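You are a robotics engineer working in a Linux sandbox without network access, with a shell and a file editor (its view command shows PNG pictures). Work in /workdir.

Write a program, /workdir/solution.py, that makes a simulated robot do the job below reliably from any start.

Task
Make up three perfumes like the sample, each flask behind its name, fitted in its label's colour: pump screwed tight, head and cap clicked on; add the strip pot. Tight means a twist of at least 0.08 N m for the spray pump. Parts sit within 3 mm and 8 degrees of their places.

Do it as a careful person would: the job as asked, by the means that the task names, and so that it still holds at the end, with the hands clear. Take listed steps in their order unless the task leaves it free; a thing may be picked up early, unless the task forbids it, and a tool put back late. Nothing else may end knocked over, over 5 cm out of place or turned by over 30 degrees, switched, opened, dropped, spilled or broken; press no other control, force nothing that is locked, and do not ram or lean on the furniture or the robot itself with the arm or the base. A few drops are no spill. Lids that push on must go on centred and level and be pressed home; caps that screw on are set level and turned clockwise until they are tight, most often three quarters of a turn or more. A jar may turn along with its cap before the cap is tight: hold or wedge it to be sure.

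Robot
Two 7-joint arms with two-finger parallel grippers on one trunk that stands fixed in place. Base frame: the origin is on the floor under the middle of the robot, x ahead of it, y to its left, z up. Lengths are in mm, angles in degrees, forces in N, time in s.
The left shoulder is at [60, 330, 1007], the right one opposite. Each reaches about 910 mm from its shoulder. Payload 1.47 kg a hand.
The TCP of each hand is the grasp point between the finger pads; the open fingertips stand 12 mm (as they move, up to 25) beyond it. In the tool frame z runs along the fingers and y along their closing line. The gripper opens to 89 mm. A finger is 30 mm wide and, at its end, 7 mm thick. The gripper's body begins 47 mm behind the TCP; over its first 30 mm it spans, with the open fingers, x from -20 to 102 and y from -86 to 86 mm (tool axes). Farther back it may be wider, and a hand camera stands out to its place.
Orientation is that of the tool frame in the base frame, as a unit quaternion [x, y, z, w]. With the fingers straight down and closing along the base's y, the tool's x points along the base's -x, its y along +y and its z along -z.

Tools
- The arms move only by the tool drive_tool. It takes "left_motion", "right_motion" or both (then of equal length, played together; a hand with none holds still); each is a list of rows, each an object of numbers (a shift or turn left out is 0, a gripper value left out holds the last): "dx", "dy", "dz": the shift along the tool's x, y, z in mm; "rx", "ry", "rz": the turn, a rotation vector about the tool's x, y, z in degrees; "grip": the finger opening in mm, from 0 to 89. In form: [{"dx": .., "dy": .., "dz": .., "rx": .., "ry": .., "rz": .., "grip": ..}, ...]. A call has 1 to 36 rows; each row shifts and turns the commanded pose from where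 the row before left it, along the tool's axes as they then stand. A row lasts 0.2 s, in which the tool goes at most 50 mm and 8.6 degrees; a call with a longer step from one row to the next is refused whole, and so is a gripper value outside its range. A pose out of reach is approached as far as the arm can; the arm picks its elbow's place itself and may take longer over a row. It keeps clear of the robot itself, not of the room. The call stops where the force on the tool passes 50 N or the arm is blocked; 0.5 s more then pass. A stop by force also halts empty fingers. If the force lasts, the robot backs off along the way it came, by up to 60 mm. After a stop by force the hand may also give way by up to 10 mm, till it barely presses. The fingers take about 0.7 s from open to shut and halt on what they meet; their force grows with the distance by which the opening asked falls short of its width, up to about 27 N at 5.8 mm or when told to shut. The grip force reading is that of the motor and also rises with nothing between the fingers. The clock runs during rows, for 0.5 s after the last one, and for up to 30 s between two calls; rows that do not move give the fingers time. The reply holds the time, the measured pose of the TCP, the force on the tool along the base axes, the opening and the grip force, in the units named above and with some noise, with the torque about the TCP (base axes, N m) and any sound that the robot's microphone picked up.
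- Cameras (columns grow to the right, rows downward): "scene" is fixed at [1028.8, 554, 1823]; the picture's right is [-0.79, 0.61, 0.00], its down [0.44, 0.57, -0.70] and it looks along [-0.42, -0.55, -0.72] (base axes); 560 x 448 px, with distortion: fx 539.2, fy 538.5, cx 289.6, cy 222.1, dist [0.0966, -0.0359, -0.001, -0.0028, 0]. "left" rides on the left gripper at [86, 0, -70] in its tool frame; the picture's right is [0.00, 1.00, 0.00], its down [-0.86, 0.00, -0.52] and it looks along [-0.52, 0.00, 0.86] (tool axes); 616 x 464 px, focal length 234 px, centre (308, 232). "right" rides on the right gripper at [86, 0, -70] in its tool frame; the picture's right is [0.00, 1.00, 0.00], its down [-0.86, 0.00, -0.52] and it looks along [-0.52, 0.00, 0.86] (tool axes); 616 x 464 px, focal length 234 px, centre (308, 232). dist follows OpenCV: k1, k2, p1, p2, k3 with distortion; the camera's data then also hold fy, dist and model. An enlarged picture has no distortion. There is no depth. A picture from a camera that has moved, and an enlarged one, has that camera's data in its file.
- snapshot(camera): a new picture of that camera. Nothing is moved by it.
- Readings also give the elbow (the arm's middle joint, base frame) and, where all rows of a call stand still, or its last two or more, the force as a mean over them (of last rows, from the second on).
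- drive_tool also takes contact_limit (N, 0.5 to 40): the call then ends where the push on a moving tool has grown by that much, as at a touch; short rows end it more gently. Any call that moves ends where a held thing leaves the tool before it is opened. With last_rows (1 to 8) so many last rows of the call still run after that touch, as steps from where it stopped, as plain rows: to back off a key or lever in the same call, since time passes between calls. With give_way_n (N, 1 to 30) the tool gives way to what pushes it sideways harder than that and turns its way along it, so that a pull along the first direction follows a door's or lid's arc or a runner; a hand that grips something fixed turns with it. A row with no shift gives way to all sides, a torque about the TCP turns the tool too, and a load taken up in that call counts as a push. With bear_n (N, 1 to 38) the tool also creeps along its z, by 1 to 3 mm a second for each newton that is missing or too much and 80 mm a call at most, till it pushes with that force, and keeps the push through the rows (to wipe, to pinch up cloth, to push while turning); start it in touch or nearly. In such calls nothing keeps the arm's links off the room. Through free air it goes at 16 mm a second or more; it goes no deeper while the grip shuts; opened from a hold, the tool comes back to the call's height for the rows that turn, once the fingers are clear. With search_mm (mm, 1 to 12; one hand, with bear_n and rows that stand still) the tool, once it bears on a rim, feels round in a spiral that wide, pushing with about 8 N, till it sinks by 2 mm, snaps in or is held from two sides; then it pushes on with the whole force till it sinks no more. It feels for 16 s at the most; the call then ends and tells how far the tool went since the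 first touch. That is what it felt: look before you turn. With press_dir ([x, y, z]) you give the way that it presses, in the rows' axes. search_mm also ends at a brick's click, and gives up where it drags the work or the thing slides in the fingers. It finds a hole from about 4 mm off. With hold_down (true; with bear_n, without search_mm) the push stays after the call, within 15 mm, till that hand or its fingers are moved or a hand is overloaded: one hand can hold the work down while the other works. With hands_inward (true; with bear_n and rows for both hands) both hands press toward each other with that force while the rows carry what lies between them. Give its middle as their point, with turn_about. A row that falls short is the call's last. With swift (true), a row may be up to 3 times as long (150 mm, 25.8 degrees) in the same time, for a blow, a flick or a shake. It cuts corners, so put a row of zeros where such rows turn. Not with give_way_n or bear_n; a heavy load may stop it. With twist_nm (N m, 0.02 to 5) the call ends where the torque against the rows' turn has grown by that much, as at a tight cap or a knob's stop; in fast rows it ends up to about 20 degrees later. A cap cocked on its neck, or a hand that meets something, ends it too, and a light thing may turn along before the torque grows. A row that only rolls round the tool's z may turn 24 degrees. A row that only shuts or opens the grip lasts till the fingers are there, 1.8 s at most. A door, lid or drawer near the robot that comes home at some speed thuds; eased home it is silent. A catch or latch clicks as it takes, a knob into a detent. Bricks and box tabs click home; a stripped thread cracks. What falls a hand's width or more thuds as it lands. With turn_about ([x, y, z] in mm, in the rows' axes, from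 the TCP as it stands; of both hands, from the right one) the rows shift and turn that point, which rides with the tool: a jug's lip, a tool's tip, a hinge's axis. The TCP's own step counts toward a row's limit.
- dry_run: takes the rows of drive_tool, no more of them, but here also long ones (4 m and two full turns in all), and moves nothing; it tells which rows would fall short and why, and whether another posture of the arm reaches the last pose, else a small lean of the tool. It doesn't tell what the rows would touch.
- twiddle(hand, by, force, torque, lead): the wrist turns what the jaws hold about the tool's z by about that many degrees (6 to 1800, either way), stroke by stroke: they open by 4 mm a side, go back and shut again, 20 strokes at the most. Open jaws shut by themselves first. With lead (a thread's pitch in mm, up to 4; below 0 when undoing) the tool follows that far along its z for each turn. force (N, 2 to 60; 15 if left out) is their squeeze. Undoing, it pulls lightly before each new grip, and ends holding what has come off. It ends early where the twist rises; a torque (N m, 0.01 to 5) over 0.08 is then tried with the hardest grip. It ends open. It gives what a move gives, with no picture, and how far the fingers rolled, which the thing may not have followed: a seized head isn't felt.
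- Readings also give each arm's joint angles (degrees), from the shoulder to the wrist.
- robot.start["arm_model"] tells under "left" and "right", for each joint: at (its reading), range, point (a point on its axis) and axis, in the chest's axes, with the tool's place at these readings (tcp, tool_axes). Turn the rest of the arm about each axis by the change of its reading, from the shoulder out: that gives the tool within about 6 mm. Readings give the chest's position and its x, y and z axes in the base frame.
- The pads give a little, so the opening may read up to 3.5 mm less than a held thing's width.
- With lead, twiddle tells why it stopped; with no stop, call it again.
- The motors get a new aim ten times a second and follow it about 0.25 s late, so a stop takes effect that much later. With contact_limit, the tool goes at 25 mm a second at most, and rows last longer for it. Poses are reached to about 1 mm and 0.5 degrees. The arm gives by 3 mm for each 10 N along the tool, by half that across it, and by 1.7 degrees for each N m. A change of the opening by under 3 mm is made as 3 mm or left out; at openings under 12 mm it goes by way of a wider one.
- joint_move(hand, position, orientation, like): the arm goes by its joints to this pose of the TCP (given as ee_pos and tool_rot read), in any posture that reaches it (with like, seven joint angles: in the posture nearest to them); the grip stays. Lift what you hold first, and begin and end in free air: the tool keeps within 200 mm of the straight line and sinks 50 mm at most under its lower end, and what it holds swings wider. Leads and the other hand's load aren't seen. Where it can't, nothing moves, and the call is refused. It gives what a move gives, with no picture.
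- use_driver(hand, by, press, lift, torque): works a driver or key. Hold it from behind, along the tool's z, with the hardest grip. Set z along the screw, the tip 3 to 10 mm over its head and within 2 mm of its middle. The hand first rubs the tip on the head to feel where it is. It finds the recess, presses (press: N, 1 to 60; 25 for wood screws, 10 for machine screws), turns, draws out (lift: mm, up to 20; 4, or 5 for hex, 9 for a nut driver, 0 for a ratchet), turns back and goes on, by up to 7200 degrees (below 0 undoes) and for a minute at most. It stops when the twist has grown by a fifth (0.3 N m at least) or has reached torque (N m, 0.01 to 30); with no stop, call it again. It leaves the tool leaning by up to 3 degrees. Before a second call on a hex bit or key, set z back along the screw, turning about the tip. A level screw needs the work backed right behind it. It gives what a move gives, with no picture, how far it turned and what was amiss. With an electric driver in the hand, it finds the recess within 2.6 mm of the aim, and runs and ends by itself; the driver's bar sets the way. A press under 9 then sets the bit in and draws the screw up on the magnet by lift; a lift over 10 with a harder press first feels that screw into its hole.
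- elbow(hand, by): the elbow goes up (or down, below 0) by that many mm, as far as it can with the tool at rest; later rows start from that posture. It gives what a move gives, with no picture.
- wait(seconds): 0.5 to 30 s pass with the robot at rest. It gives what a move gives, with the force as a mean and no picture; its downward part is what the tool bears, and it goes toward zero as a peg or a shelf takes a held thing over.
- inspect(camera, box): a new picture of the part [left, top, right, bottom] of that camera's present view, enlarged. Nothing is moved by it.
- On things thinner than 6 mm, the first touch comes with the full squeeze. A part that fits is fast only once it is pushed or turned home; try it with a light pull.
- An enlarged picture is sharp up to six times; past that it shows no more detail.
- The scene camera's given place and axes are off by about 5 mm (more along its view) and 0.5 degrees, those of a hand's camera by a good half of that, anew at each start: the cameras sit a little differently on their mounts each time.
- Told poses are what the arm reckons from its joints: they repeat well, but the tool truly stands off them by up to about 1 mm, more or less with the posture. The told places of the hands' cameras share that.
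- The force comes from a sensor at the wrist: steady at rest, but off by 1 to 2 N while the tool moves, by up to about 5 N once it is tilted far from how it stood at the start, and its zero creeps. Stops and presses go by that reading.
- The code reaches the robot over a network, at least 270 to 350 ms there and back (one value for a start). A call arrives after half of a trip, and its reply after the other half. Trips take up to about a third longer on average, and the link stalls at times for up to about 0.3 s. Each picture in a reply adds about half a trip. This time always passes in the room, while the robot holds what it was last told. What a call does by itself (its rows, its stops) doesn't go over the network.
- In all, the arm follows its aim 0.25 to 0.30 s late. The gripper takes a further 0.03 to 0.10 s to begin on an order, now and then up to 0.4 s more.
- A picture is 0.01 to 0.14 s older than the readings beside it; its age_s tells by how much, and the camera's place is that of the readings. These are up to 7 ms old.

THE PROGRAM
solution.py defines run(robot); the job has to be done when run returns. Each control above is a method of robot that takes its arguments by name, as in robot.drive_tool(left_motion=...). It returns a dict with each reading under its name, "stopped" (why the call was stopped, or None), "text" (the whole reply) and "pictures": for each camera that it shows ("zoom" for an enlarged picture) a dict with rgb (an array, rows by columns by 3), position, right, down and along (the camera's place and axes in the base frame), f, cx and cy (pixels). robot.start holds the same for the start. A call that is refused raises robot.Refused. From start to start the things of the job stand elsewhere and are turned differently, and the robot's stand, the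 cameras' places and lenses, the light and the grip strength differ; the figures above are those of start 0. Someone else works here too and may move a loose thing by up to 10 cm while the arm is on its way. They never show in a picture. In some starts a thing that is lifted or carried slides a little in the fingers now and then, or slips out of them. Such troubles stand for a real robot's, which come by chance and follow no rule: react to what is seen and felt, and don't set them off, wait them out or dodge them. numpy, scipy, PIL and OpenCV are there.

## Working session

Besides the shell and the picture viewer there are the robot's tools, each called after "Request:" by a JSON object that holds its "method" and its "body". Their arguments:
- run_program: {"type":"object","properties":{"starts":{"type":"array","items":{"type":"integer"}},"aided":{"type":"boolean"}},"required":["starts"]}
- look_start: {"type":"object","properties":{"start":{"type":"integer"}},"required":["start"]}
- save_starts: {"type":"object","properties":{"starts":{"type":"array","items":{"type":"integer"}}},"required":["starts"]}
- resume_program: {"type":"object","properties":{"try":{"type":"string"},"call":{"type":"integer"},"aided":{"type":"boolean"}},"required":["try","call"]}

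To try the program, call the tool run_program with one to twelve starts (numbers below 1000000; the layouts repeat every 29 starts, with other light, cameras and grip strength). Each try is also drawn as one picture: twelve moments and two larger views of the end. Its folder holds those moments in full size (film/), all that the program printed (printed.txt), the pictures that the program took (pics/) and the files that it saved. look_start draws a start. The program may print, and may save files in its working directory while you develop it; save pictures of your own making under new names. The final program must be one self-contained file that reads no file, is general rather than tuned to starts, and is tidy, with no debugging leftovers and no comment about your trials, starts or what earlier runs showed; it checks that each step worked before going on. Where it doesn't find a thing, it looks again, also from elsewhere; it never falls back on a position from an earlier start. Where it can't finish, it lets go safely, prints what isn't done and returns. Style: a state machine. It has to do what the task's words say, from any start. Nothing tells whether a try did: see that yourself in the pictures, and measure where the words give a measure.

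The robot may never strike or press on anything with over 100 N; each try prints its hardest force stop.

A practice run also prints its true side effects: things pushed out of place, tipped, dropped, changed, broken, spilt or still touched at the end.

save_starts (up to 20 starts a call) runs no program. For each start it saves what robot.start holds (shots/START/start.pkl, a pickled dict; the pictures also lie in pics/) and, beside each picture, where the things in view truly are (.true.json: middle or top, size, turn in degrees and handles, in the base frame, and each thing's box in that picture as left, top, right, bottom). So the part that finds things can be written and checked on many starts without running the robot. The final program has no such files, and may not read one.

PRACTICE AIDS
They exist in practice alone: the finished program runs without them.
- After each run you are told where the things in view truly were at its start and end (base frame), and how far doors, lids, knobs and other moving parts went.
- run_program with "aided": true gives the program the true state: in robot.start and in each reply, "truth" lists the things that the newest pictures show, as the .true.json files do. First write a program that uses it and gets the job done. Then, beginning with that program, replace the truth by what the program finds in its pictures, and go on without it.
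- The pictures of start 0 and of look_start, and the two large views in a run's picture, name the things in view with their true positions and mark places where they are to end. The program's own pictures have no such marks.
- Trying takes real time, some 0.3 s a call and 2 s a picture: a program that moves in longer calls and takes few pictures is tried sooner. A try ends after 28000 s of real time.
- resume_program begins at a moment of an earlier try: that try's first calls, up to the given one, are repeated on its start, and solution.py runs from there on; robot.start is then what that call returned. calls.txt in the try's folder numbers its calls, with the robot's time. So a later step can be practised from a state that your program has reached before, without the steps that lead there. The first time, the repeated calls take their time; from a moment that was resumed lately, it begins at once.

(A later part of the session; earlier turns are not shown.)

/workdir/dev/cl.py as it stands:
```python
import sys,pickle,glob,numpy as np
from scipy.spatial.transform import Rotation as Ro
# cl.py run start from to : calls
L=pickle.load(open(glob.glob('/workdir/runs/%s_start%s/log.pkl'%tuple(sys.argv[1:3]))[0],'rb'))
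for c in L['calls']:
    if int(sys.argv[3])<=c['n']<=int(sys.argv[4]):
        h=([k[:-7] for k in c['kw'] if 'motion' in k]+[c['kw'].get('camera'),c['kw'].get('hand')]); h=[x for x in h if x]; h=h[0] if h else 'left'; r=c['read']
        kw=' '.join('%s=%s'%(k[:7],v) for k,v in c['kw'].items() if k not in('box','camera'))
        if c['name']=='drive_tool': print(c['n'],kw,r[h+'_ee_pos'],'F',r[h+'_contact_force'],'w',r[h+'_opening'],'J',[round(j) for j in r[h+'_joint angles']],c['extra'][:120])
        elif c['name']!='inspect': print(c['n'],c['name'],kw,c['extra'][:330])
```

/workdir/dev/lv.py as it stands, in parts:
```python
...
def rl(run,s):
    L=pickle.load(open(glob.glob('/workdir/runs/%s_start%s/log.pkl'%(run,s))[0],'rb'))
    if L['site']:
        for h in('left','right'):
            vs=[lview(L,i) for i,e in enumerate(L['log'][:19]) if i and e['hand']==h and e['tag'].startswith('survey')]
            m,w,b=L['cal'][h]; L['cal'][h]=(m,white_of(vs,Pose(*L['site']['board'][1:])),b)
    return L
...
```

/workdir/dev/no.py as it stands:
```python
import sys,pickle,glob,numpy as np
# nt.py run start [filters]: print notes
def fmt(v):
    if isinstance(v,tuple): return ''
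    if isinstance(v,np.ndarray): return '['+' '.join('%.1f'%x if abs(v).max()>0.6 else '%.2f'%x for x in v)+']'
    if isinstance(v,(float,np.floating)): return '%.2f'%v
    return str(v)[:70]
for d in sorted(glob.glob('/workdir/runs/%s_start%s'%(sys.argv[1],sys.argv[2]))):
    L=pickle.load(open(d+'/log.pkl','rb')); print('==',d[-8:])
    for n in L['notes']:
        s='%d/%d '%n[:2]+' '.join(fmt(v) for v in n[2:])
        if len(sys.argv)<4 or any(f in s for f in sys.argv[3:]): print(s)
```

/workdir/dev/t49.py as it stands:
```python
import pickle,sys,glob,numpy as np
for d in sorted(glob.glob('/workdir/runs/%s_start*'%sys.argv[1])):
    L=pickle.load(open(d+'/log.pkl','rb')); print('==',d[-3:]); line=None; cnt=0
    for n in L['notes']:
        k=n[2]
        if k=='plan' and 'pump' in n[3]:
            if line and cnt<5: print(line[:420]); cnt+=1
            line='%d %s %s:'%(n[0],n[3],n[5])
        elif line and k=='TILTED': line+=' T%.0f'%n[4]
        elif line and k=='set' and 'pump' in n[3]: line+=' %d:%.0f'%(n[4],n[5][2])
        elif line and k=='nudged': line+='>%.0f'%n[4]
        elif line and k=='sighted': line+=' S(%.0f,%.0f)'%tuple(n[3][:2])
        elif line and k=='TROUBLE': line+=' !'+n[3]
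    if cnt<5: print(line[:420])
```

```bash
cd /workdir/dev; python3 t49.py 042 | grep -v "w21: [0-9]*:-\?[0-4]\(>-\?[012]\)\?$" | cut -c1-330; python3 no.py 042 270 | sed -n 18,48p | cut -c1-150
```

```text
== 254
126 gold pump r5.0 20/9>20/-16 w21: 20:5>0
== 260
233 gold pump r5.0 20/-32>20/-45 w21: 20:5>5 20:1
== 261
== 262
123 gold pump r5.0 20/19>20/-39 w21: 20:5>4 20:4>0
196 black pump r15.9 0/61>0/-82 w17 REST: 0:1
269 black pump r8.3 9/6>80/-83 w21: 80:6>3
== 263
232 black pump r4.3 9/-68>9/-7 w21: 10:4>3 10:-1
312 red pump r4.3 10/-19>9/-1 w21: 10:3>0 !PICK
== 264
== 265
248 red pump r15.0 24/-79>23/98 w17 REST: 24:-0
269 red pump l7.1 9/-91>80/90 w21: 80:7>4 S(55,4) 74:19 S(55,4) 74:19 S(56,2) 76:18 S(56,0) 76:18 S(56,2) 78:17 S(55,4) 74:18 S(56,0) 76:18 S(55,4) 76:16 S(56,0) 78:18 S(56,0) 76:18 S(56,0) 78:17 S(55,4) 76:19 S(56,2) 76:18 S(38,0) !SET !PICK !PICK !PICK !PICK !PICK !PICK
== 266
253 red pump r3.4 0/1>0/-28 w21: 0:-0 !CARRY !PICK !PICK !PICK !PICK !PICK !PLAN !PICK !PICK
== 267
184 black pump r18.9 12/63>12/20 w17 REST: 12:0
200 red pump r18.7 12/-100>23/-9 w17 REST: 24:0
220 red pump l8.1 9/133>80/90 w21: 80:6>5 S(51,0) 62:16 S(56,0) 76:15 S(51,-2) 62:15 S(56,0) 78:16 S(51,0) 62:15 S(56,0) 76:15 S(51,0) 62:16 S(56,0) 78:2
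367 black pump l8.4 9/-7>80/86 w21: 80:6>6 S(51,-2) 62:14 S(51,2) 62:15 S(51,-0) 62:14 S(51,-0) 62:15 S(51,-2) 62:14 S(50,-0) 60:16 S(51,-0) 62:15 S(51,-0) 62:14 S(51,-0) 62:15 S(51,-2) 62:14 S(51,0) 62:14 S(50,-4) 62:15 S(51,-0) 62:14 S(51,-0) !SET
== 268
495 red pump r3.4 0/53>0/-16 w21: 0:-0 !CARRY
== 269
253 red pump r3.6 0/17>0/-10 w21: 0:5>-0
== 270
207 gold pump r3.4 0/-15>0/-30 w21: 0:32 S(-0,0) 0:31 S(-4,0) 4:30 S(-4,0) 4:29 S(-4,0) 4:29 S(-2,0) 2:30 S(-2,0) 2:28 S(-4,0) 4:30 S(-4,0) 4:29 S(-2,0) 2:29 S(-4,0) 4:28 S(-4,0) 4:25 S(-4,0) 4:27 S(-6,0) 6:26 S(-6,0) !SET
511 gold pump r3.4 0/61>0/14 w21: 0:32 S(0,0) 0:32 S(-2,0) 2:31 S(-2,0) 2:30 S(-2,0) 2:30 S(-2,0) 2:31 S(-2,0) 2:29 S(-2,0) 2:31 S(-2,0) 2:30 S(-2,0) 2:29 S(-2,0) 2:31 S(-2,0) 2:29 S(-2,0) 2:30 S(-4,0) 4:30 S(-2,0) !SET
701 gold pump r3.4 0/-53>0/74 w21: 0:32 S(-2,0) 2:32 S(-2,0) 2:33 S(-2,0) 2:32 S(-2,0) 2:33 S(-2,0) 2:33 S(-2,0) 2:32 S(-2,0) 2:33 S(-0,0) 0:32 S(-2,0) 2:32 S(-2,0) 2:34 S(-2,0) 2:31 S(-0,0) 0:33 S(-2,0) 2:32 S(-2,0) !SET
95/24 there blue glass flask 0.85 [0.03 0.07 0.00] 1.00 
97/25 there blue glass flask 0.88 [-0.16 0.53 0.04] 0.89 
98/25 grip blue glass flask 38.10 38.00
102/25 set blue glass flask 10 [0.4 0.7 0.0]
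105/26 check blue glass flask 0.82 [-0.2 0.6 -0.7]
108/27 look yellow glass flask 0.95 [-0.01 0.08 0.01] 
111/27 plan yellow glass flask 0 l0.2 0/22>0/31 w38
112/28 there yellow glass flask 0.93 [0.22 -0.08 -0.01] 1.00 
114/29 there yellow glass flask 0.94 [0.11 0.15 0.02] 0.84 
115/29 grip yellow glass flask 38.10 38.00
117/29 TROUBLE CARRY the left hand was stopped: stopped in row 6 (left hand): the held thin
145/37 offers [('yellow glass flask', np.float64(0.67), [623.0, 66.0, 787.0], np.flo
145/37 scan [('yellow glass flask', ([623.0, 66.0, 787.0], np.False_)), ('gold pum
145/37 stand 0.93
150/38 look yellow glass flask 0.79 [-0.30 0.50 0.00] 
150/38 ends yellow glass flask 0.18 1.00
153/38 plan yellow glass flask 0 l5.0 0/-73>0/-96 w26 REST
154/39 there yellow glass flask 0.79 [-0.4 -5.1 0.0] 1.00 
156/40 there yellow glass flask 0.68 [-1.3 -7.1 0.0] 0.80 
156/40 TROUBLE PICK the yellow glass flask is not where it was seen
184/48 offers [('yellow glass flask', np.float64(0.63), [622.0, 62.0, 794.0], np.flo
184/48 scan [('yellow glass flask', ([622.0, 62.0, 794.0], np.True_)), ('gold pump
184/48 stand 0.92
187/49 look yellow glass flask 0.73 [0.6 3.1 -0.0] 
190/49 plan yellow glass flask 0 r0.4 10/48>9/63 w26
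191/50 there yellow glass flask 0.77 [0.03 0.23 -0.01] 1.00 
193/51 there yellow glass flask 0.83 [-0.8 -4.2 0.0] 0.86 
194/51 grip yellow glass flask 26.10 26.00
198/51 set yellow glass flask 10 [0.37 0.23 -0.14]
201/52 check yellow glass flask 0.68 [0.4 -1.8 0.1]
204/53 look gold pump 0.95 [1.0 -0.2 0.0] 
```

```bash
cd /workdir/dev; sed -n '/    def set(self)/,/    def release/p' v47/p7_job.py; python3 no.py 042 265 swivel | head -3; python3 no.py 042 267 swivel | sed -n '2p;3p;9p'; python3 no.py 042 270 | sed -n 48,56p | cut -c1-120;  python3 no.py 042 270 "yellow" | sed -n 18,26p | cut -c1-120
```

```text
    def set(self):
        """Lowers the part till it touches; where it does not go in, tries again a little aside."""
        arm, part = self.arm, self.part
        arm.clicked = False
        if self.move.final:
            part.hints = [self.step.entry, self.step.seat]
        for attempt in range(14):
            goal = self.goal().shifted(rot(Z * 137.5 * attempt) @ X * 0.9 * math.sqrt(attempt))
            arm.go(self.hover(goal, arm.opening))
            touched = arm.feel(goal.shifted(-20 * Z), TOUCH)
            if not self.holding():
                raise Trouble(f"the {part.name} has left the fingers")
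            note("set", part, attempt, arm.pose.p - goal.p)
            if not touched:
                break
            if arm.pose.p[2] - goal.p[2] < 8 and (not self.move.final or self.engages(goal.p[2], attempt)):
                return State.RELEASE
            self.lift()
        for flask in self.step.below[:1]:
            flask.done = False
        raise Trouble(f"the {part.name} does not go to its place")

    def engages(self, level, attempt):
        """Presses a fitting on that has touched; tells if it is on far enough to let go of it."""
        arm, step = self.arm, self.step
        if step.clicks:
            arm.press(PRESS_IN_GRIP, level - step.travel - 1.5)
            note("pressed", self.part, arm.clicked, arm.pose.p[2] - level)
            return arm.clicked or level - arm.pose.p[2] > 0.35 * step.travel
        if self.part.kind == "pump" and arm.pose.p[2] - level > 2:
            arm.press(TOUCH + 2, level + 1)
            note("nudged", self.part, arm.pose.p[2] - level)
            return arm.pose.p[2] - level < 2.5 or attempt > 4
        return True

    def release(self):
== start265
289/45 swivel red pump  0
299/48 swivel red pump  0
238/45 swivel red pump  0
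248/48 swivel red pump  0
308/66 swivel red pump  0
204/53 look gold pump 0.95 [1.0 -0.2 0.0] 
207/53 plan gold pump 0 r3.4 0/-15>0/-30 w21
208/54 there gold pump 0.96 [-0.45 0.50 0.02] 1.00 
210/55 there gold pump 0.87 [-0.47 0.14 0.00] 1.00 
211/55 grip gold pump 21.30 21.40
215/55 set gold pump 0 [-0.0 0.5 31.9]
222/58 swivel gold pump  0
222/58 sighted [-0.3 0.0 -57.3]
225/58 set gold pump 0 [-0.5 1.5 31.1]
187/49 look yellow glass flask 0.73 [0.6 3.1 -0.0] 
190/49 plan yellow glass flask 0 r0.4 10/48>9/63 w26
191/50 there yellow glass flask 0.77 [0.03 0.23 -0.01] 1.00 
193/51 there yellow glass flask 0.83 [-0.8 -4.2 0.0] 0.86 
194/51 grip yellow glass flask 26.10 26.00
198/51 set yellow glass flask 10 [0.37 0.23 -0.14]
201/52 check yellow glass flask 0.68 [0.4 -1.8 0.1]
387/106 look yellow glass flask 0.69 [0.0 -1.1 -0.0] 
388/107 check yellow glass flask 0.72 [0.6 -1.0 -0.3]
```

```bash
cd /workdir/dev; python3 lv.py 5 0.55 042:265:43,45 042:267:43,64 042:270:38,49,51,52,106,107; python3 - <<'EOF'
from lv import *
L=rl('042',270)
for i in (38,49,51,52,106):
    print(i,[{k:v for k,v in t.items() if k in('centre','yaw','tilt','foot_top_z')} for t in L['log'][i]['truth'] if 'iris' in t['name']])
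L=rl('042',265)
for i in (43,45,48):
    print(i,[(t['name'],t['centre'],t['tilt']) for t in L['log'][i]['truth'] if 'rose' in t['name'] or 'pump' in t['name']])
EOF
```

```text
38 [{'centre': [621.0, 57.0, 798.0], 'yaw': 80.0, 'tilt': 63, 'foot_top_z': [767.0, 829.0]}]
49 [{'centre': [621.0, 57.0, 798.0], 'yaw': 80.0, 'tilt': 63, 'foot_top_z': [767.0, 829.0]}]
51 [{'centre': [621.0, 57.0, 798.0], 'yaw': 80.0, 'tilt': 63, 'foot_top_z': [767.0, 829.0]}]
52 [{'centre': [605.0, -17.0, 806.0], 'yaw': 90.0, 'tilt': 65, 'foot_top_z': [775.0, 836.0]}]
106 [{'centre': [605.0, -16.0, 806.0], 'yaw': 90.0, 'tilt': 65, 'foot_top_z': [775.0, 836.0]}]
43 [('rose flask', [504.0, -90.0, 881.0], 1), ('spray pump', [605.0, 42.0, 819.0], 0), ('spray pump', [605.0, -24.0, 819.0], 0), ('spray pump', [504.0, -90.0, 899.0], 1)]
45 [('rose flask', [604.0, -90.0, 881.0], 1), ('spray pump', [605.0, 42.0, 819.0], 0), ('spray pump', [605.0, -24.0, 819.0], 0), ('spray pump', [604.0, -91.0, 898.0], 1)]
48 [('rose flask', [601.0, -94.0, 881.0], 7), ('spray pump', [605.0, 42.0, 819.0], 0), ('spray pump', [605.0, -24.0, 819.0], 0), ('spray pump', [602.0, -92.0, 898.0], 7)]
```

View /workdir/v/m.png

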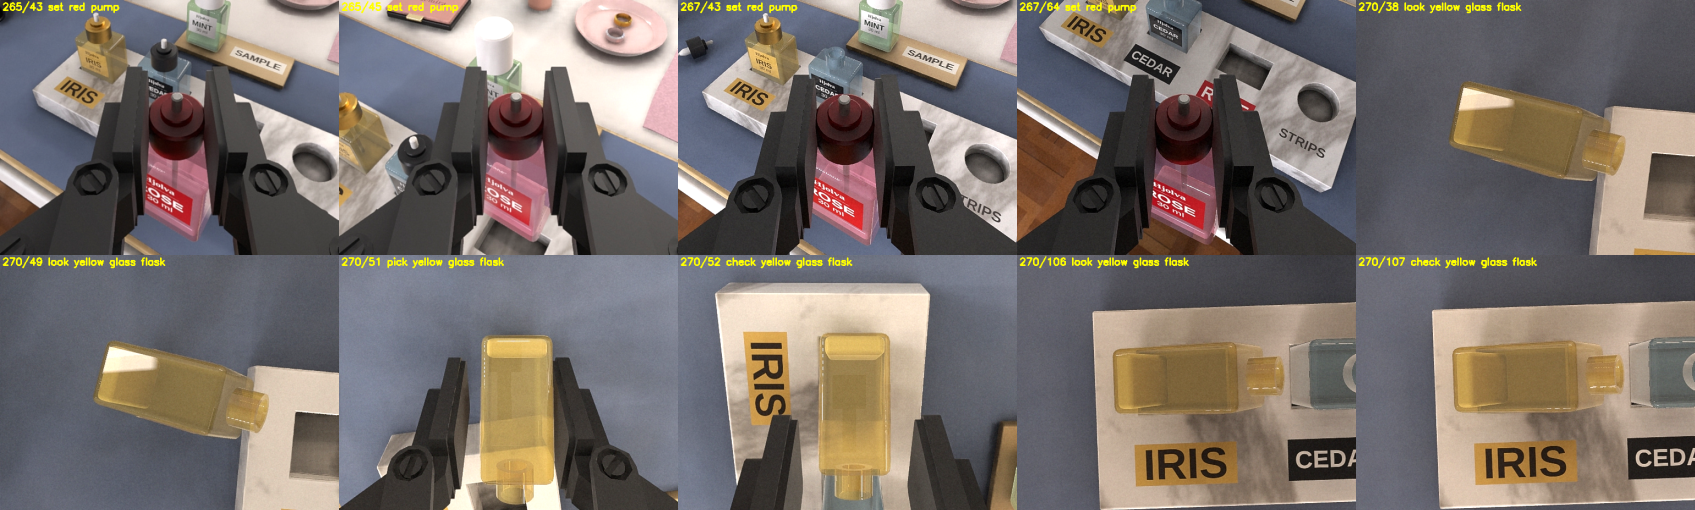

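```bash
cd /workdir/dev; python3 no.py 042 266 "gold cap" | grep -v "offers\|scan" | head -22 | cut -c1-130; python3 no.py 042 268 "gold cap" "pink glass" moved | grep -v "offers" | head -36 | cut -c1-130
```

```text
== start266
473/57 look gold cap 1.00 [-0.00 0.00 0.04] 
473/57 ends gold cap 0.05 0.13
476/57 plan gold cap 0 l1.3 0/36>0/23 w28
477/58 there gold cap 0.91 [0.06 -0.17 0.05] 1.00 
479/59 there gold cap 0.91 [0.05 -0.19 0.05] 1.00 
480/59 grip gold cap 28.80 28.80
520/70 look gold cap 0.94 [0.19 -0.22 0.10] 
520/70 ends gold cap 0.06 0.52
529/73 look gold cap 0.94 [0.22 -0.08 -0.12] 
529/73 ends gold cap 0.06 0.48
538/76 look gold cap 0.94 [0.27 -0.50 0.12] 
538/76 ends gold cap 0.06 0.53
543/76 plan gold cap 0 l35.6 37/-64>29/-54 w28 REST
544/77 there gold cap 0.00 [-4.5 -4.5 0.0] 0.31 
545/77 TROUBLE PICK the hand met something beside the gold cap
582/88 look gold cap 0.93 [0.27 -0.12 0.33] 
582/88 ends gold cap 0.06 0.54
588/88 plan gold cap 0 l36.3 37/114>29/63 w28 REST
589/89 there gold cap 0.94 [0.7 -0.0 0.0] 1.00 
590/89 TROUBLE PICK the hand met something beside the gold cap
633/100 look gold cap 0.18 [2.6 7.4 -0.0] 
== start268
66/19 look pink glass flask 1.00 [0.01 0.42 0.01] 
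71/19 plan pink glass flask 0 r0.5 20/-37>20/-25 w38
72/20 there pink glass flask 0.95 [0.2 -1.1 0.1] 1.00 
74/21 there pink glass flask 0.91 [0.3 -1.0 0.0] 0.84 
75/21 grip pink glass flask 38.00 38.00
170/48 moved [12.3 -47.4 -0.0] 0.84 [-0.2 0.8 0.0]
192/53 look pink glass flask 0.71 [-1.3 7.3 0.0] 
199/53 plan pink glass flask 0 r0.5 9/63>9/77 w26
200/54 there pink glass flask 0.85 [1.5 -6.7 0.0] 1.00 
200/54 TROUBLE PICK the pink glass flask is not where it was seen
247/67 look pink glass flask 0.70 [-1.1 5.6 0.0] 
252/67 plan pink glass flask 0 r0.8 9/-117>9/-102 w26
253/68 there pink glass flask 0.55 [2.8 -8.2 0.0] 0.95 
253/68 TROUBLE PICK the pink glass flask is not where it was seen
283/77 look pink glass flask 0.70 [2.3 3.5 0.0] 
283/77 ends pink glass flask 0.03 0.00
286/77 plan pink glass flask 0 l6.7 50/-79>39/-120 w26 REST
287/78 there pink glass flask 0.64 [-0.0 0.9 0.0] 0.75 
289/79 there pink glass flask 0.46 [0.6 1.6 -0.0] 0.77 
290/79 grip pink glass flask 26.00 26.00
294/79 set pink glass flask 40 [0.6 0.1 3.3]
299/80 look pink glass flask 0.45 [0.7 -1.6 0.0] 
334/89 look pink glass flask 0.76 [-6.1 -6.0 -0.0] 
334/89 ends pink glass flask 1.00 0.01
337/89 plan pink glass flask 0 l5.6 29/-126>59/88 w26 REST
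338/90 there pink glass flask 0.96 [-0.2 0.6 0.0] 1.00 
340/91 there pink glass flask 0.91 [-0.02 0.32 0.15] 0.89 
341/91 grip pink glass flask 26.00 26.00
345/91 set pink glass flask 60 [1.2 0.1 -1.1]
350/92 look pink glass flask 1.00 [1.2 -0.4 0.0] 
357/92 plan pink glass flask 0 r0.6 9/6>9/77 w26
358/93 there pink glass flask 0.99 [0.8 -0.8 0.1] 1.00 
360/94 there pink glass flask 0.98 [-0.31 -0.06 0.07] 0.91 
361/94 grip pink glass flask 26.00 26.00
365/94 set pink glass flask 10 [0.4 0.6 16.5]
```

```bash
cd /workdir/dev; sed -n 1,214p p6_plan.py; sed -n 246,275p p6_plan.py
```

```text
# ---------------------------------------------------------------- planning

FINGER_PLAY = 4.0
NO_POINTS = np.zeros((0, 3))


@dataclass
class Grasps:
    """Ways to hold a part with the same tool axes (in the part's frame): TCP places and their costs."""
    R: np.ndarray
    width: float
    places: np.ndarray
    costs: np.ndarray


@lru_cache(maxsize=None)
def grasps_of(kind, least_share=0.5):
    """All the ways to hold a kind of part with at least that share of its body between the pads."""
    shape, ways = SHAPES[kind], []
    half = shape.half
    for turn, width in [(0, 2 * half[1])] + [(90, 2 * half[0])] * (not shape.round):
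        tip = fingertip(width)
        middles = np.array([(x, 0, tip - depth) for x in range(-24, 25, 3) for depth in range(-15, 28, 2)])
        for lean in range(-170, 181, 10):
            R = rot(Z * turn) @ tool_axes(0, lean)
            line = middles[:, None] + np.linspace(-half[2], half[2], 21)[:, None] * R[2]
            on_pad = (abs(line[..., 0]) < 13.5) & (line[..., 2] < tip - 1.5) & (line[..., 2] > tip - 36)
            share = on_pad.mean(1) * half[2] / min(half[2], 11.0)
            offset = np.hypot(middles[:, 0], middles[:, 2] - (tip - 8))
            good = (share > least_share) & (abs(middles[:, 0]) < 27 - 20 * least_share)
            good &= middles[:, 2] + (shape.corners @ R)[:, 2].min() > -27
            costs = np.interp(share, (0, 0.5, 1), (25, 2.5, 0)) + 0.04 * abs(middles[:, 0]) + 0.03 * offset + turn / 360
            if good.any():
                ways.append(Grasps(R, width, -middles[good] @ R.T, costs[good]))
    if kind != "pot":
        # A lying one can also be pinched by its ends; a pump above its tube and stem.
        width, middle, short = {"pump": (17.3, 1.65, 4.4), "flask": (63, 5.5, -5)}.get(kind, (2 * half[2], 0, -5))
        across = np.arange(-15.0, 16, 3)
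        places = np.c_[0 * across - fingertip(width) - short, across, 0 * across + middle]
        for side, turn in itertools.product((1, -1), rot(np.outer(range(0, 1 if shape.round else 180, 15), Z))):
            R = turn @ np.array([side * Y, side * Z, X]).T
            ways.append(Grasps(R, width, places @ turn.T, 4 + (across / 9) ** 4))
    return ways


class Room:
    """Height maps of all that a hand has to keep clear of, leaving out one part."""

    def __init__(self, site, without=None):
        self.site = site
        self.heights = site.ground.copy()
        for part in site.parts:
            if part is not without and part.pose is not None:
                for corners in part.bodies:
                    site.build(self.heights, corners)
        self.tight = cv2.dilate(self.heights, cv2.getStructuringElement(cv2.MORPH_ELLIPSE, (5, 5))) + 1.4
        self.wide = cv2.dilate(self.heights, cv2.getStructuringElement(cv2.MORPH_ELLIPSE, (17, 17))) + 4.0
        self.wary = np.maximum(self.wide, site.clutter)

    def depth(self, heights, places, points):
        """For each place of the TCP, how deep the points about it lie under a map."""
        points = points[points[:, 2] + places[:, 2].min() < TABLE_Z + 130]
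        spots = places.astype(np.float32)[:, None] + points
        return (self.site.height(heights, spots) - spots[..., 2]).max(1, initial=-100)

    def risk(self, places, R, opening):
        """For each place of the TCP, a cost of the hand's nearness to things; inf where it hits one."""
        fingers, rest = (points @ R.T.astype(np.float32) for points in hand_points(round(opening)))
        risk = np.where(self.depth(self.tight, places, fingers) > 0, np.inf, 0.0)
        free = np.isfinite(risk)
        if free.any():
            places = places[free]
            risk[free] = (np.where(self.depth(self.tight, places, rest) > 0, np.inf, 0.0)
                          + np.where(self.depth(self.wide, places, rest) > 0, 12.0, 0.0)
                          + np.clip(self.depth(self.wide, places, fingers), 0, 7) * 0.3
                          + np.clip(self.depth(self.wary, places, rest) + 12, 0, 70) * 0.08)
        return risk

    def level(self, poses, opening, load=NO_POINTS):
        """The lowest height of the TCP at which hand and load pass over everything in these poses."""
        points = np.vstack([*hand_points(round(opening)), load])
        return max(pose.p[2] + self.depth(self.wary, pose.p[None], points @ pose.R.T)[0] for pose in poses) + 10


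@dataclass
class Plan:
    """How an arm takes a part from one pose to another; the poses are the part's."""
    cost: float
    arm: Arm
    grasp: Pose
    width: float
    start: Pose
    goal: Pose
    final: bool

    @property
    def opening(self):
        return self.width + 2 * FINGER_PLAY


def best_first(options):
    """Of (cost, option) pairs, the options that can be done, the cheapest first."""
    return [option for cost, option in sorted(options, key=lambda pair: pair[0]) if np.isfinite(cost)]


def equivalents(part, pose):
    """The poses that look the same as this one."""
    if not part.shape.round:
        spins = (0, 180)
    elif abs(pose.R[2, 2]) > 0.7:
        spins = range(0, 360, 15)
    else:
        level = math.degrees(math.atan2(-pose.R[2, 1], -pose.R[2, 0]))
        spins = [level + side + roll for side in (0, 180) for roll in (0, -12, 12, -24, 24)]
    return [pose @ upright(np.zeros(3), spin) for spin in spins]


def access(room, arm, part, pose, ways, lean_cost=0.4):
    """For each set of grasps, the cost of each at this pose and the equivalent pose that gives it."""
    poses, result = equivalents(part, pose), []
    turns = np.array([p.R for p in poses])
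    for grasps in ways:
        Rs = turns @ grasps.R
        lean, slant = angle_between(Rs[..., 2], -Z), abs(Rs[:, 2, 1])
        places = pose.p + grasps.places @ turns.transpose(0, 2, 1)
        strain = np.max([arm.strain(places.mean(1) + Z * lift, Rs) for lift in (0, 80)], 0)
        base = strain + lean_cost * (lean / 30) ** 2 + 10 * slant
        base += sum((Rs * miss).sum((1, 2)) > 2.7 for miss in part.misses)
        base[(lean > 91) | (slant > 0.45)] = np.inf
        costs = np.full(places.shape[:2], np.inf)
        for k in np.argsort(base):
            if base[k] < min(20, costs.min() + 2):
                costs[k] = base[k] + room.risk(places[k], Rs[k], grasps.width + 2 * FINGER_PLAY)
        result.append((costs.min(0), [poses[k] for k in costs.argmin(0)]))
    return result


def combine(arm, ways, picks, puts, final):
    """The best plan for each set of grasps that serves at both ends."""
    plans = []
    for grasps, (pick_costs, starts), (put_costs, goals) in zip(ways, picks, puts):
        costs = grasps.costs + pick_costs + put_costs
        k = costs.argmin()
        if np.isfinite(costs[k]):
            grasp = Pose(grasps.places[k], grasps.R)
            plans.append(Plan(costs[k], arm, grasp, grasps.width, starts[k], goals[k], final))
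    return plans


def resting_places(room, part, near, count=3):
    """Poses in which the part can be put down for a while, with room for the hand around it."""
    site, half = room.site, part.shape.half
    flat = (room.heights < BOARD_Z + 1) & (site.clutter <= TABLE_Z)
    flat &= cv2.morphologyEx(site.ground, cv2.MORPH_GRADIENT, np.ones((3, 3))) == 0
    space = cv2.distanceTransform(flat.astype(np.uint8), cv2.DIST_L2, 3)
    spots = plan_points(site.board, np.arange(-65, 90, 10.0), np.arange(-420, 421, 10.0)).reshape(-1, 3)
    low, high = part.shape.corners[:, 2].min(), part.shape.corners[:, 2].max()
    clear = site.height(space, spots) - math.hypot((high - low) / 2, half[0])
    merit = np.where(clear > 3, np.minimum(clear, 35), -np.inf) - 0.04 * np.linalg.norm(spots - near, axis=1)
    merit -= 0.06 * spots[:, 0] + 12 * (site.height(site.ground, spots) < BOARD_Z - 1)
    poses = []
    for _ in range(count):
        if np.isfinite(merit.max()):
            spot = vec(*spots[merit.argmax(), :2], site.height(site.ground, spots[merit.argmax()]))
            merit[np.linalg.norm(spots - spot, axis=1) < 110] = -np.inf
            for axes, lift, period in site.stances(part):
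                if axes[2, 2] < 0.7:
                    lying = [Pose(spot + Z * lift, rot(Z * yaw) @ axes) for yaw in range(0, 360, 30)]
                    poses += [pose.shifted(-pose.R[:, 2] * (high + low) / 2) for pose in lying]
                elif part.kind != "pump":
                    poses += [upright(spot + Z * lift, yaw) for yaw in range(0, period, 45)]
    # The rack's holes take a pump; on its top, a level hand has room to lay down a head.
    if part.kind == "pump":
        poses += [site.board @ upright(RACK + hole + Z * half[2]) for hole in RACK_HOLES]
    if part.kind == "head":
        poses += [site.board @ Pose(RACK + vec(x, 0, half[0]), rot(Z * yaw) @ LYING)
                  for x in (-82, -34) for yaw in range(0, 360, 30)]
    return [pose for pose in poses if site.height(room.wide, pose.p) < pose.p[2]]


def plan_moves(room, arms, part, target):
    """Plans that bring the part to the target, at once or by way of a resting place; best first."""
    ways = grasps_of(part.kind)
    lean_cost = {"head": 1.5, "cap": 0.8}.get(part.kind, 0.4)
    picks = {arm: access(room, arm, part, part.pose, ways) for arm in arms}
    puts = {arm: access(room, arm, part, target, ways, lean_cost) for arm in arms}
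    plans = [plan for arm in arms for plan in combine(arm, ways, picks[arm], puts[arm], True)]
    if min([plan.cost for plan in plans], default=np.inf) > 11:
        for rest in resting_places(room, part, (part.pose.p + target.p) / 2):
            there = {arm: access(room, arm, part, rest, ways) for arm in arms}
            onward = [plan.cost for arm in arms for plan in combine(arm, ways, there[arm], puts[arm], True)]
            first = [plan for arm in arms for plan in combine(arm, ways, picks[arm], there[arm], False)]
            if onward and first:
                plans.append(min(first, key=lambda plan: plan.cost))
                plans[-1].cost += min(onward) + 1
    return sorted(plans, key=lambda plan: plan.cost)


def plan_aside(room, arms, part, away_from):
    """Plans that move the part to a resting place away from a point; best first."""
    ways, plans = grasps_of(part.kind, 0.1), []
    if part.kind == "head":
        # A head is about as tall as it is wide, so it can be taken from any side, however it lies.
        part = replace(part, pose=upright(part.pose.p))
    picks = {arm: access(room, arm, part, part.pose, ways) for arm in arms}
    for rest in resting_places(room, part, part.pose.p, 4):
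        if np.linalg.norm(rest.p - away_from) > 90 and (rest.R[2, 2] > 0.7 or not part.standing):
            rest = Pose(rest.p, part.pose.R) if part.standing else rest
            for arm in arms:
                plans += combine(arm, ways, picks[arm], access(room, arm, part, rest, ways), False)
    return sorted(plans, key=lambda plan: plan.cost)


def plan_push(room, arms, top):
    """The arm and the pose in which its shut fingertips touch a level face; best first."""
    options = []
    for arm, lean in itertools.product(arms, (0, 8, 16, 24, 32)):
        R = tool_axes(0, lean)
        poses, costs = around(room, arm, top, Pose(-R @ vec(-13 if lean else 0, 0, fingertip(0)), R), 0)
        options += [(cost + lean / 8 + arm.aim.turn_to(pose) / 180, (arm, pose)) for cost, pose in zip(costs, poses)]
    return best_first(options)


def plan_look(room, arm, point, sight):
    """TCP poses that show the point from about the direction of sight; best first."""
    inward = unit((arm.shoulder - point) * (1, 1, 0))
    options = []
    for yaw, lean in itertools.product(range(-90, 91, 30), range(0, 51, 10)):
        R = tool_axes(heading(-inward) + yaw, lean)
        for give, distance in itertools.product((0, 0.2, 0.4, 0.7), (225, 290, 350)):
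            direction = unit(sight + give * inward)
            right, down, along = -direction @ R @ CAMERA.R
            if abs(right) < 0.7 * along and -0.75 * along < down < 0.1 * along:
                pose = Pose(point + distance * direction - R @ CAMERA.p, R)
                cost = arm.strain(pose.p, R) + 8 * give + 3 * (1 - along) + arm.aim.turn_to(pose) / 90
                ray = point + np.arange(6, 100, 3.0)[:, None] * direction
                cost += 5 * np.any(room.site.height(room.tight, ray) > ray[:, 2]) + distance / 20
                if room.level([pose], arm.opening) < pose.p[2] + 6:
                    options.append((cost, pose))
    return best_first(options)
```

```bash
cd /workdir/dev; python3 no.py 042 268 "gold cap" | grep -v "offers\|scan" | sed -n 7,9p | cut -c1-100; python3 - <<'EOF'
from lv import *
L=rl('042',268)
print([(i,e['tag'][:4]) for i,e in enumerate(L['log']) if 715<e['n']<765])
for i in (21,22,26,53,77,80,89):
    print(i,[(t['name'][:7],t['centre'],t['tilt'],t['yaw']) for t in L['log'][i]['truth'] if 'rose f' in t['name'] or 'stand' in t['name']])
EOF
python3 cl.py 042 266 480 484 | cut -c1-150;python3 cl.py 042 268 720 724 | cut -c1-150; python3 cl.py 042 266 545 545 | cut -c1-150;  python3 cl.py 042 266 590 590 | cut -c1-150
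```

```text
720/126 grip gold cap 28.80 28.80
763/137 look gold cap 0.92 [-0.10 -0.12 0.15] 
763/137 ends gold cap 0.08 1.52
[(125, 'pick'), (126, 'pick'), (127, 'scan'), (128, 'scan'), (129, 'scan'), (130, 'scan'), (131, 'scan'), (132, 'scan'), (133, 'scan'), (134, 'scan'), (135, 'look'), (136, 'look'), (137, 'look')]
21 [('rose fl', [596.0, 140.0, 799.0], 0, -82.0), ('perfume', [642.0, -50.0, 779.0], 0, -90.0)]
22 [('rose fl', [626.0, 48.0, 801.0], 51, -87.0), ('perfume', [655.0, -98.0, 779.0], 0, -89.0)]
26 [('rose fl', [626.0, 48.0, 801.0], 51, -87.0), ('perfume', [655.0, -98.0, 779.0], 0, -89.0)]
53 [('rose fl', [626.0, 48.0, 801.0], 51, -87.0), ('perfume', [655.0, -98.0, 779.0], 0, -89.0)]
77 [('rose fl', [626.0, 48.0, 801.0], 51, -87.0), ('perfume', [655.0, -98.0, 779.0], 0, -89.0)]
80 [('rose fl', [599.0, 344.0, 779.0], 90, 44.0)]
89 [('rose fl', [599.0, 344.0, 779.0], 90, 44.0)]
480 left_mo=1 [685.5, 268.2, 810.9] F [0.5, 0.7, -0.7] w 28.8 J [28, 45, -30, 85, 25, 57, 22] 
481 dry_run left_mo=3 every row is in reach
482 left_mo=10 [633.0, 157.4, 915.5] F [0.8, 0.6, -0.7] w 0.0 J [40, 30, -30, 89, 16, 65, 18] heard: thud | stopped in row 8 (left hand): the held thi
483 left_mo=1 [633.1, 157.3, 915.6] F [0.7, 0.7, -1.1] w 8.1 J [40, 30, -30, 89, 16, 65, 18] 
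484 left_mo=1 [633.1, 157.3, 915.5] F [0.6, 0.7, -1.1] w 8.1 J [40, 30, -30, 89, 16, 65, 18] 
720 left_mo=1 [731.5, 216.0, 809.4] F [0.4, 0.2, 0.2] w 28.8 J [38, 52, -39, 80, 37, 50, -10] 
721 dry_run left_mo=5 every row is in reach
722 left_mo=14 [674.2, 31.9, 912.7] F [0.6, 0.5, -0.3] w 0.0 J [45, 43, -31, 72, 28, 63, -39] heard: thud | stopped in row 11 (left hand): the held th
723 left_mo=1 [674.1, 31.8, 912.7] F [0.4, 0.0, -0.3] w 8.0 J [45, 43, -31, 72, 28, 63, -39] 
724 left_mo=1 [674.1, 31.8, 912.7] F [0.4, -0.2, 0.0] w 8.0 J [45, 43, -31, 72, 28, 63, -39] 
545 left_mo=23 contact=5.0 [845.2, 49.9, 852.7] F [0.9, -0.1, -0.1] w 36.3 J [19, 65, -2, 50, 27, 31, -81] stopped in row 14 (left hand): the force on
590 left_mo=23 contact=5.0 [844.4, 52.3, 853.0] F [0.8, 0.1, 0.0] w 37.2 J [33, 70, -38, 46, 68, 44, 87] stopped in row 14 (left hand): the force on t
```

```bash
cd /workdir/dev; python3 lv.py 4 0.65 042:266:63,68,77,89 042:268:130,135,26,77
```

```text
(no output)
```

View /workdir/v/m.png

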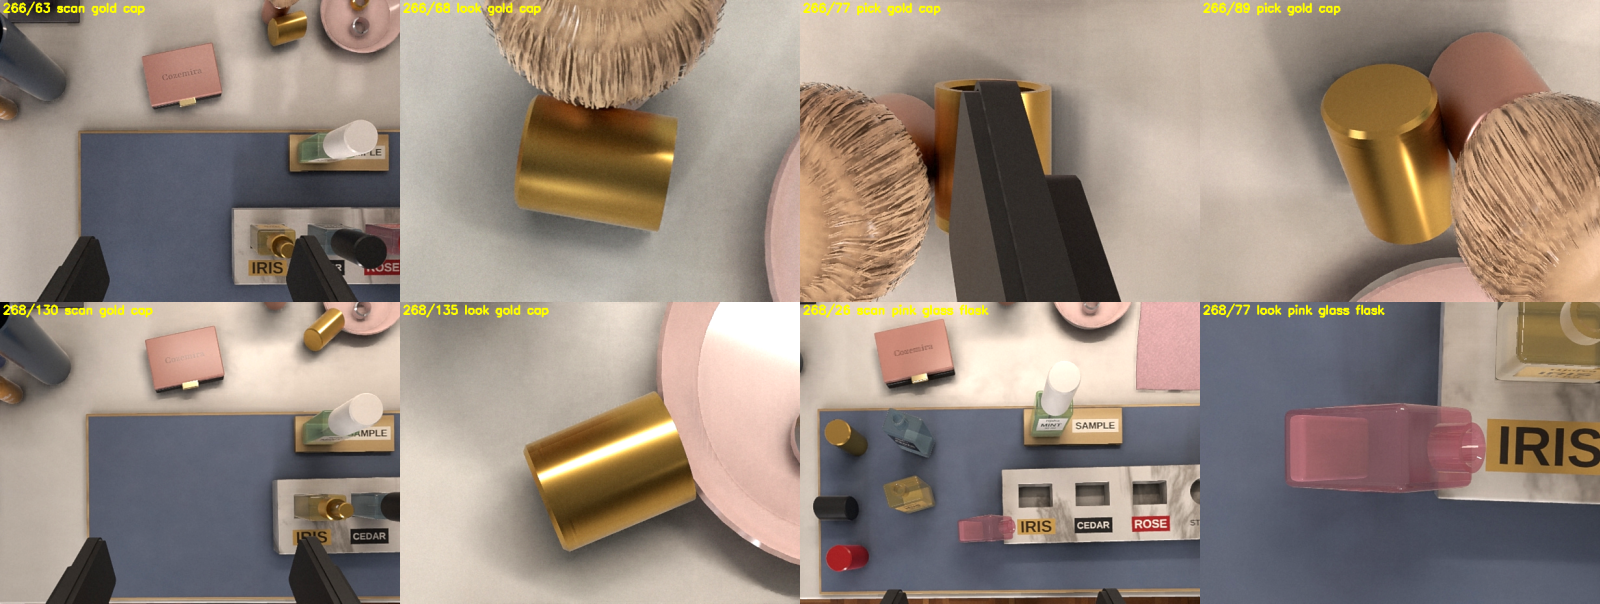

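```bash
cd /workdir/dev; ls; wc -l p*.py; cat build.sh final.sh
```

```text
a1.py
a2.py
a3.py
a4.py
build.sh
cal.pkl
cl.py
clr.py
dbg.py
drop.py
drop2.py
e1.py
e2.py
e3.py
e4.py
e5.py
e6.py
e7.py
e8.py
e9.py
fin.py
final.sh
final_v43.txt
final_v44.txt
ih.py
lib0.py
light.pkl
lv.py
mc.py
no.py
off.py
p0_base.py
p1_arm.py
p2_view.py
p3_stand.py
p4_things.py
p5_site.py
p6_plan.py
p7_job.py
peek.py
peek2.py
pr.py
sol_v2_dbg.txt
st.py
sta.py
swivel.py
t1.py
t10.py
t11.py
t12.py
t13.py
t14.py
t15.py
t16.py
t17.py
t18.py
t19.py
t2.py
t20.py
t21.py
t22.py
t23.py
t24.py
t25.py
t26.py
t27.py
t28.py
t29.py
t3.py
t30.py
t31.py
t32.py
t33.py
t34.py
t35.py
t36.py
t37.py
t38.py
t39.py
t4.py
t40.py
t41.py
t42.py
t43.py
t44.py
t45.py
t46.py
t47.py
t48.py
t49.py
t5.py
t50.py
t51.py
t52.py
t53.py
t6.py
t7.py
t8.py
t9.py
tilt.py
unused.py
v3
v41
v43
v45
v46
v47
v48
vis0.py
  104 p0_base.py
  245 p1_arm.py
  137 p2_view.py
  166 p3_stand.py
  204 p4_things.py
  124 p5_site.py
  273 p6_plan.py
  636 p7_job.py
   13 peek.py
   15 peek2.py
   13 pr.py
 1930 total
#!/bin/bash
cd /workdir/dev; cat p[0-9]*.py "$@" > ../solution.py; python3 -m py_compile ../solution.py
#!/bin/sh
# the tidy build: modules without the logging lines
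cd /workdir/dev && cat p[0-9]*.py | grep -v '^ *note(' > ../solution.py
```

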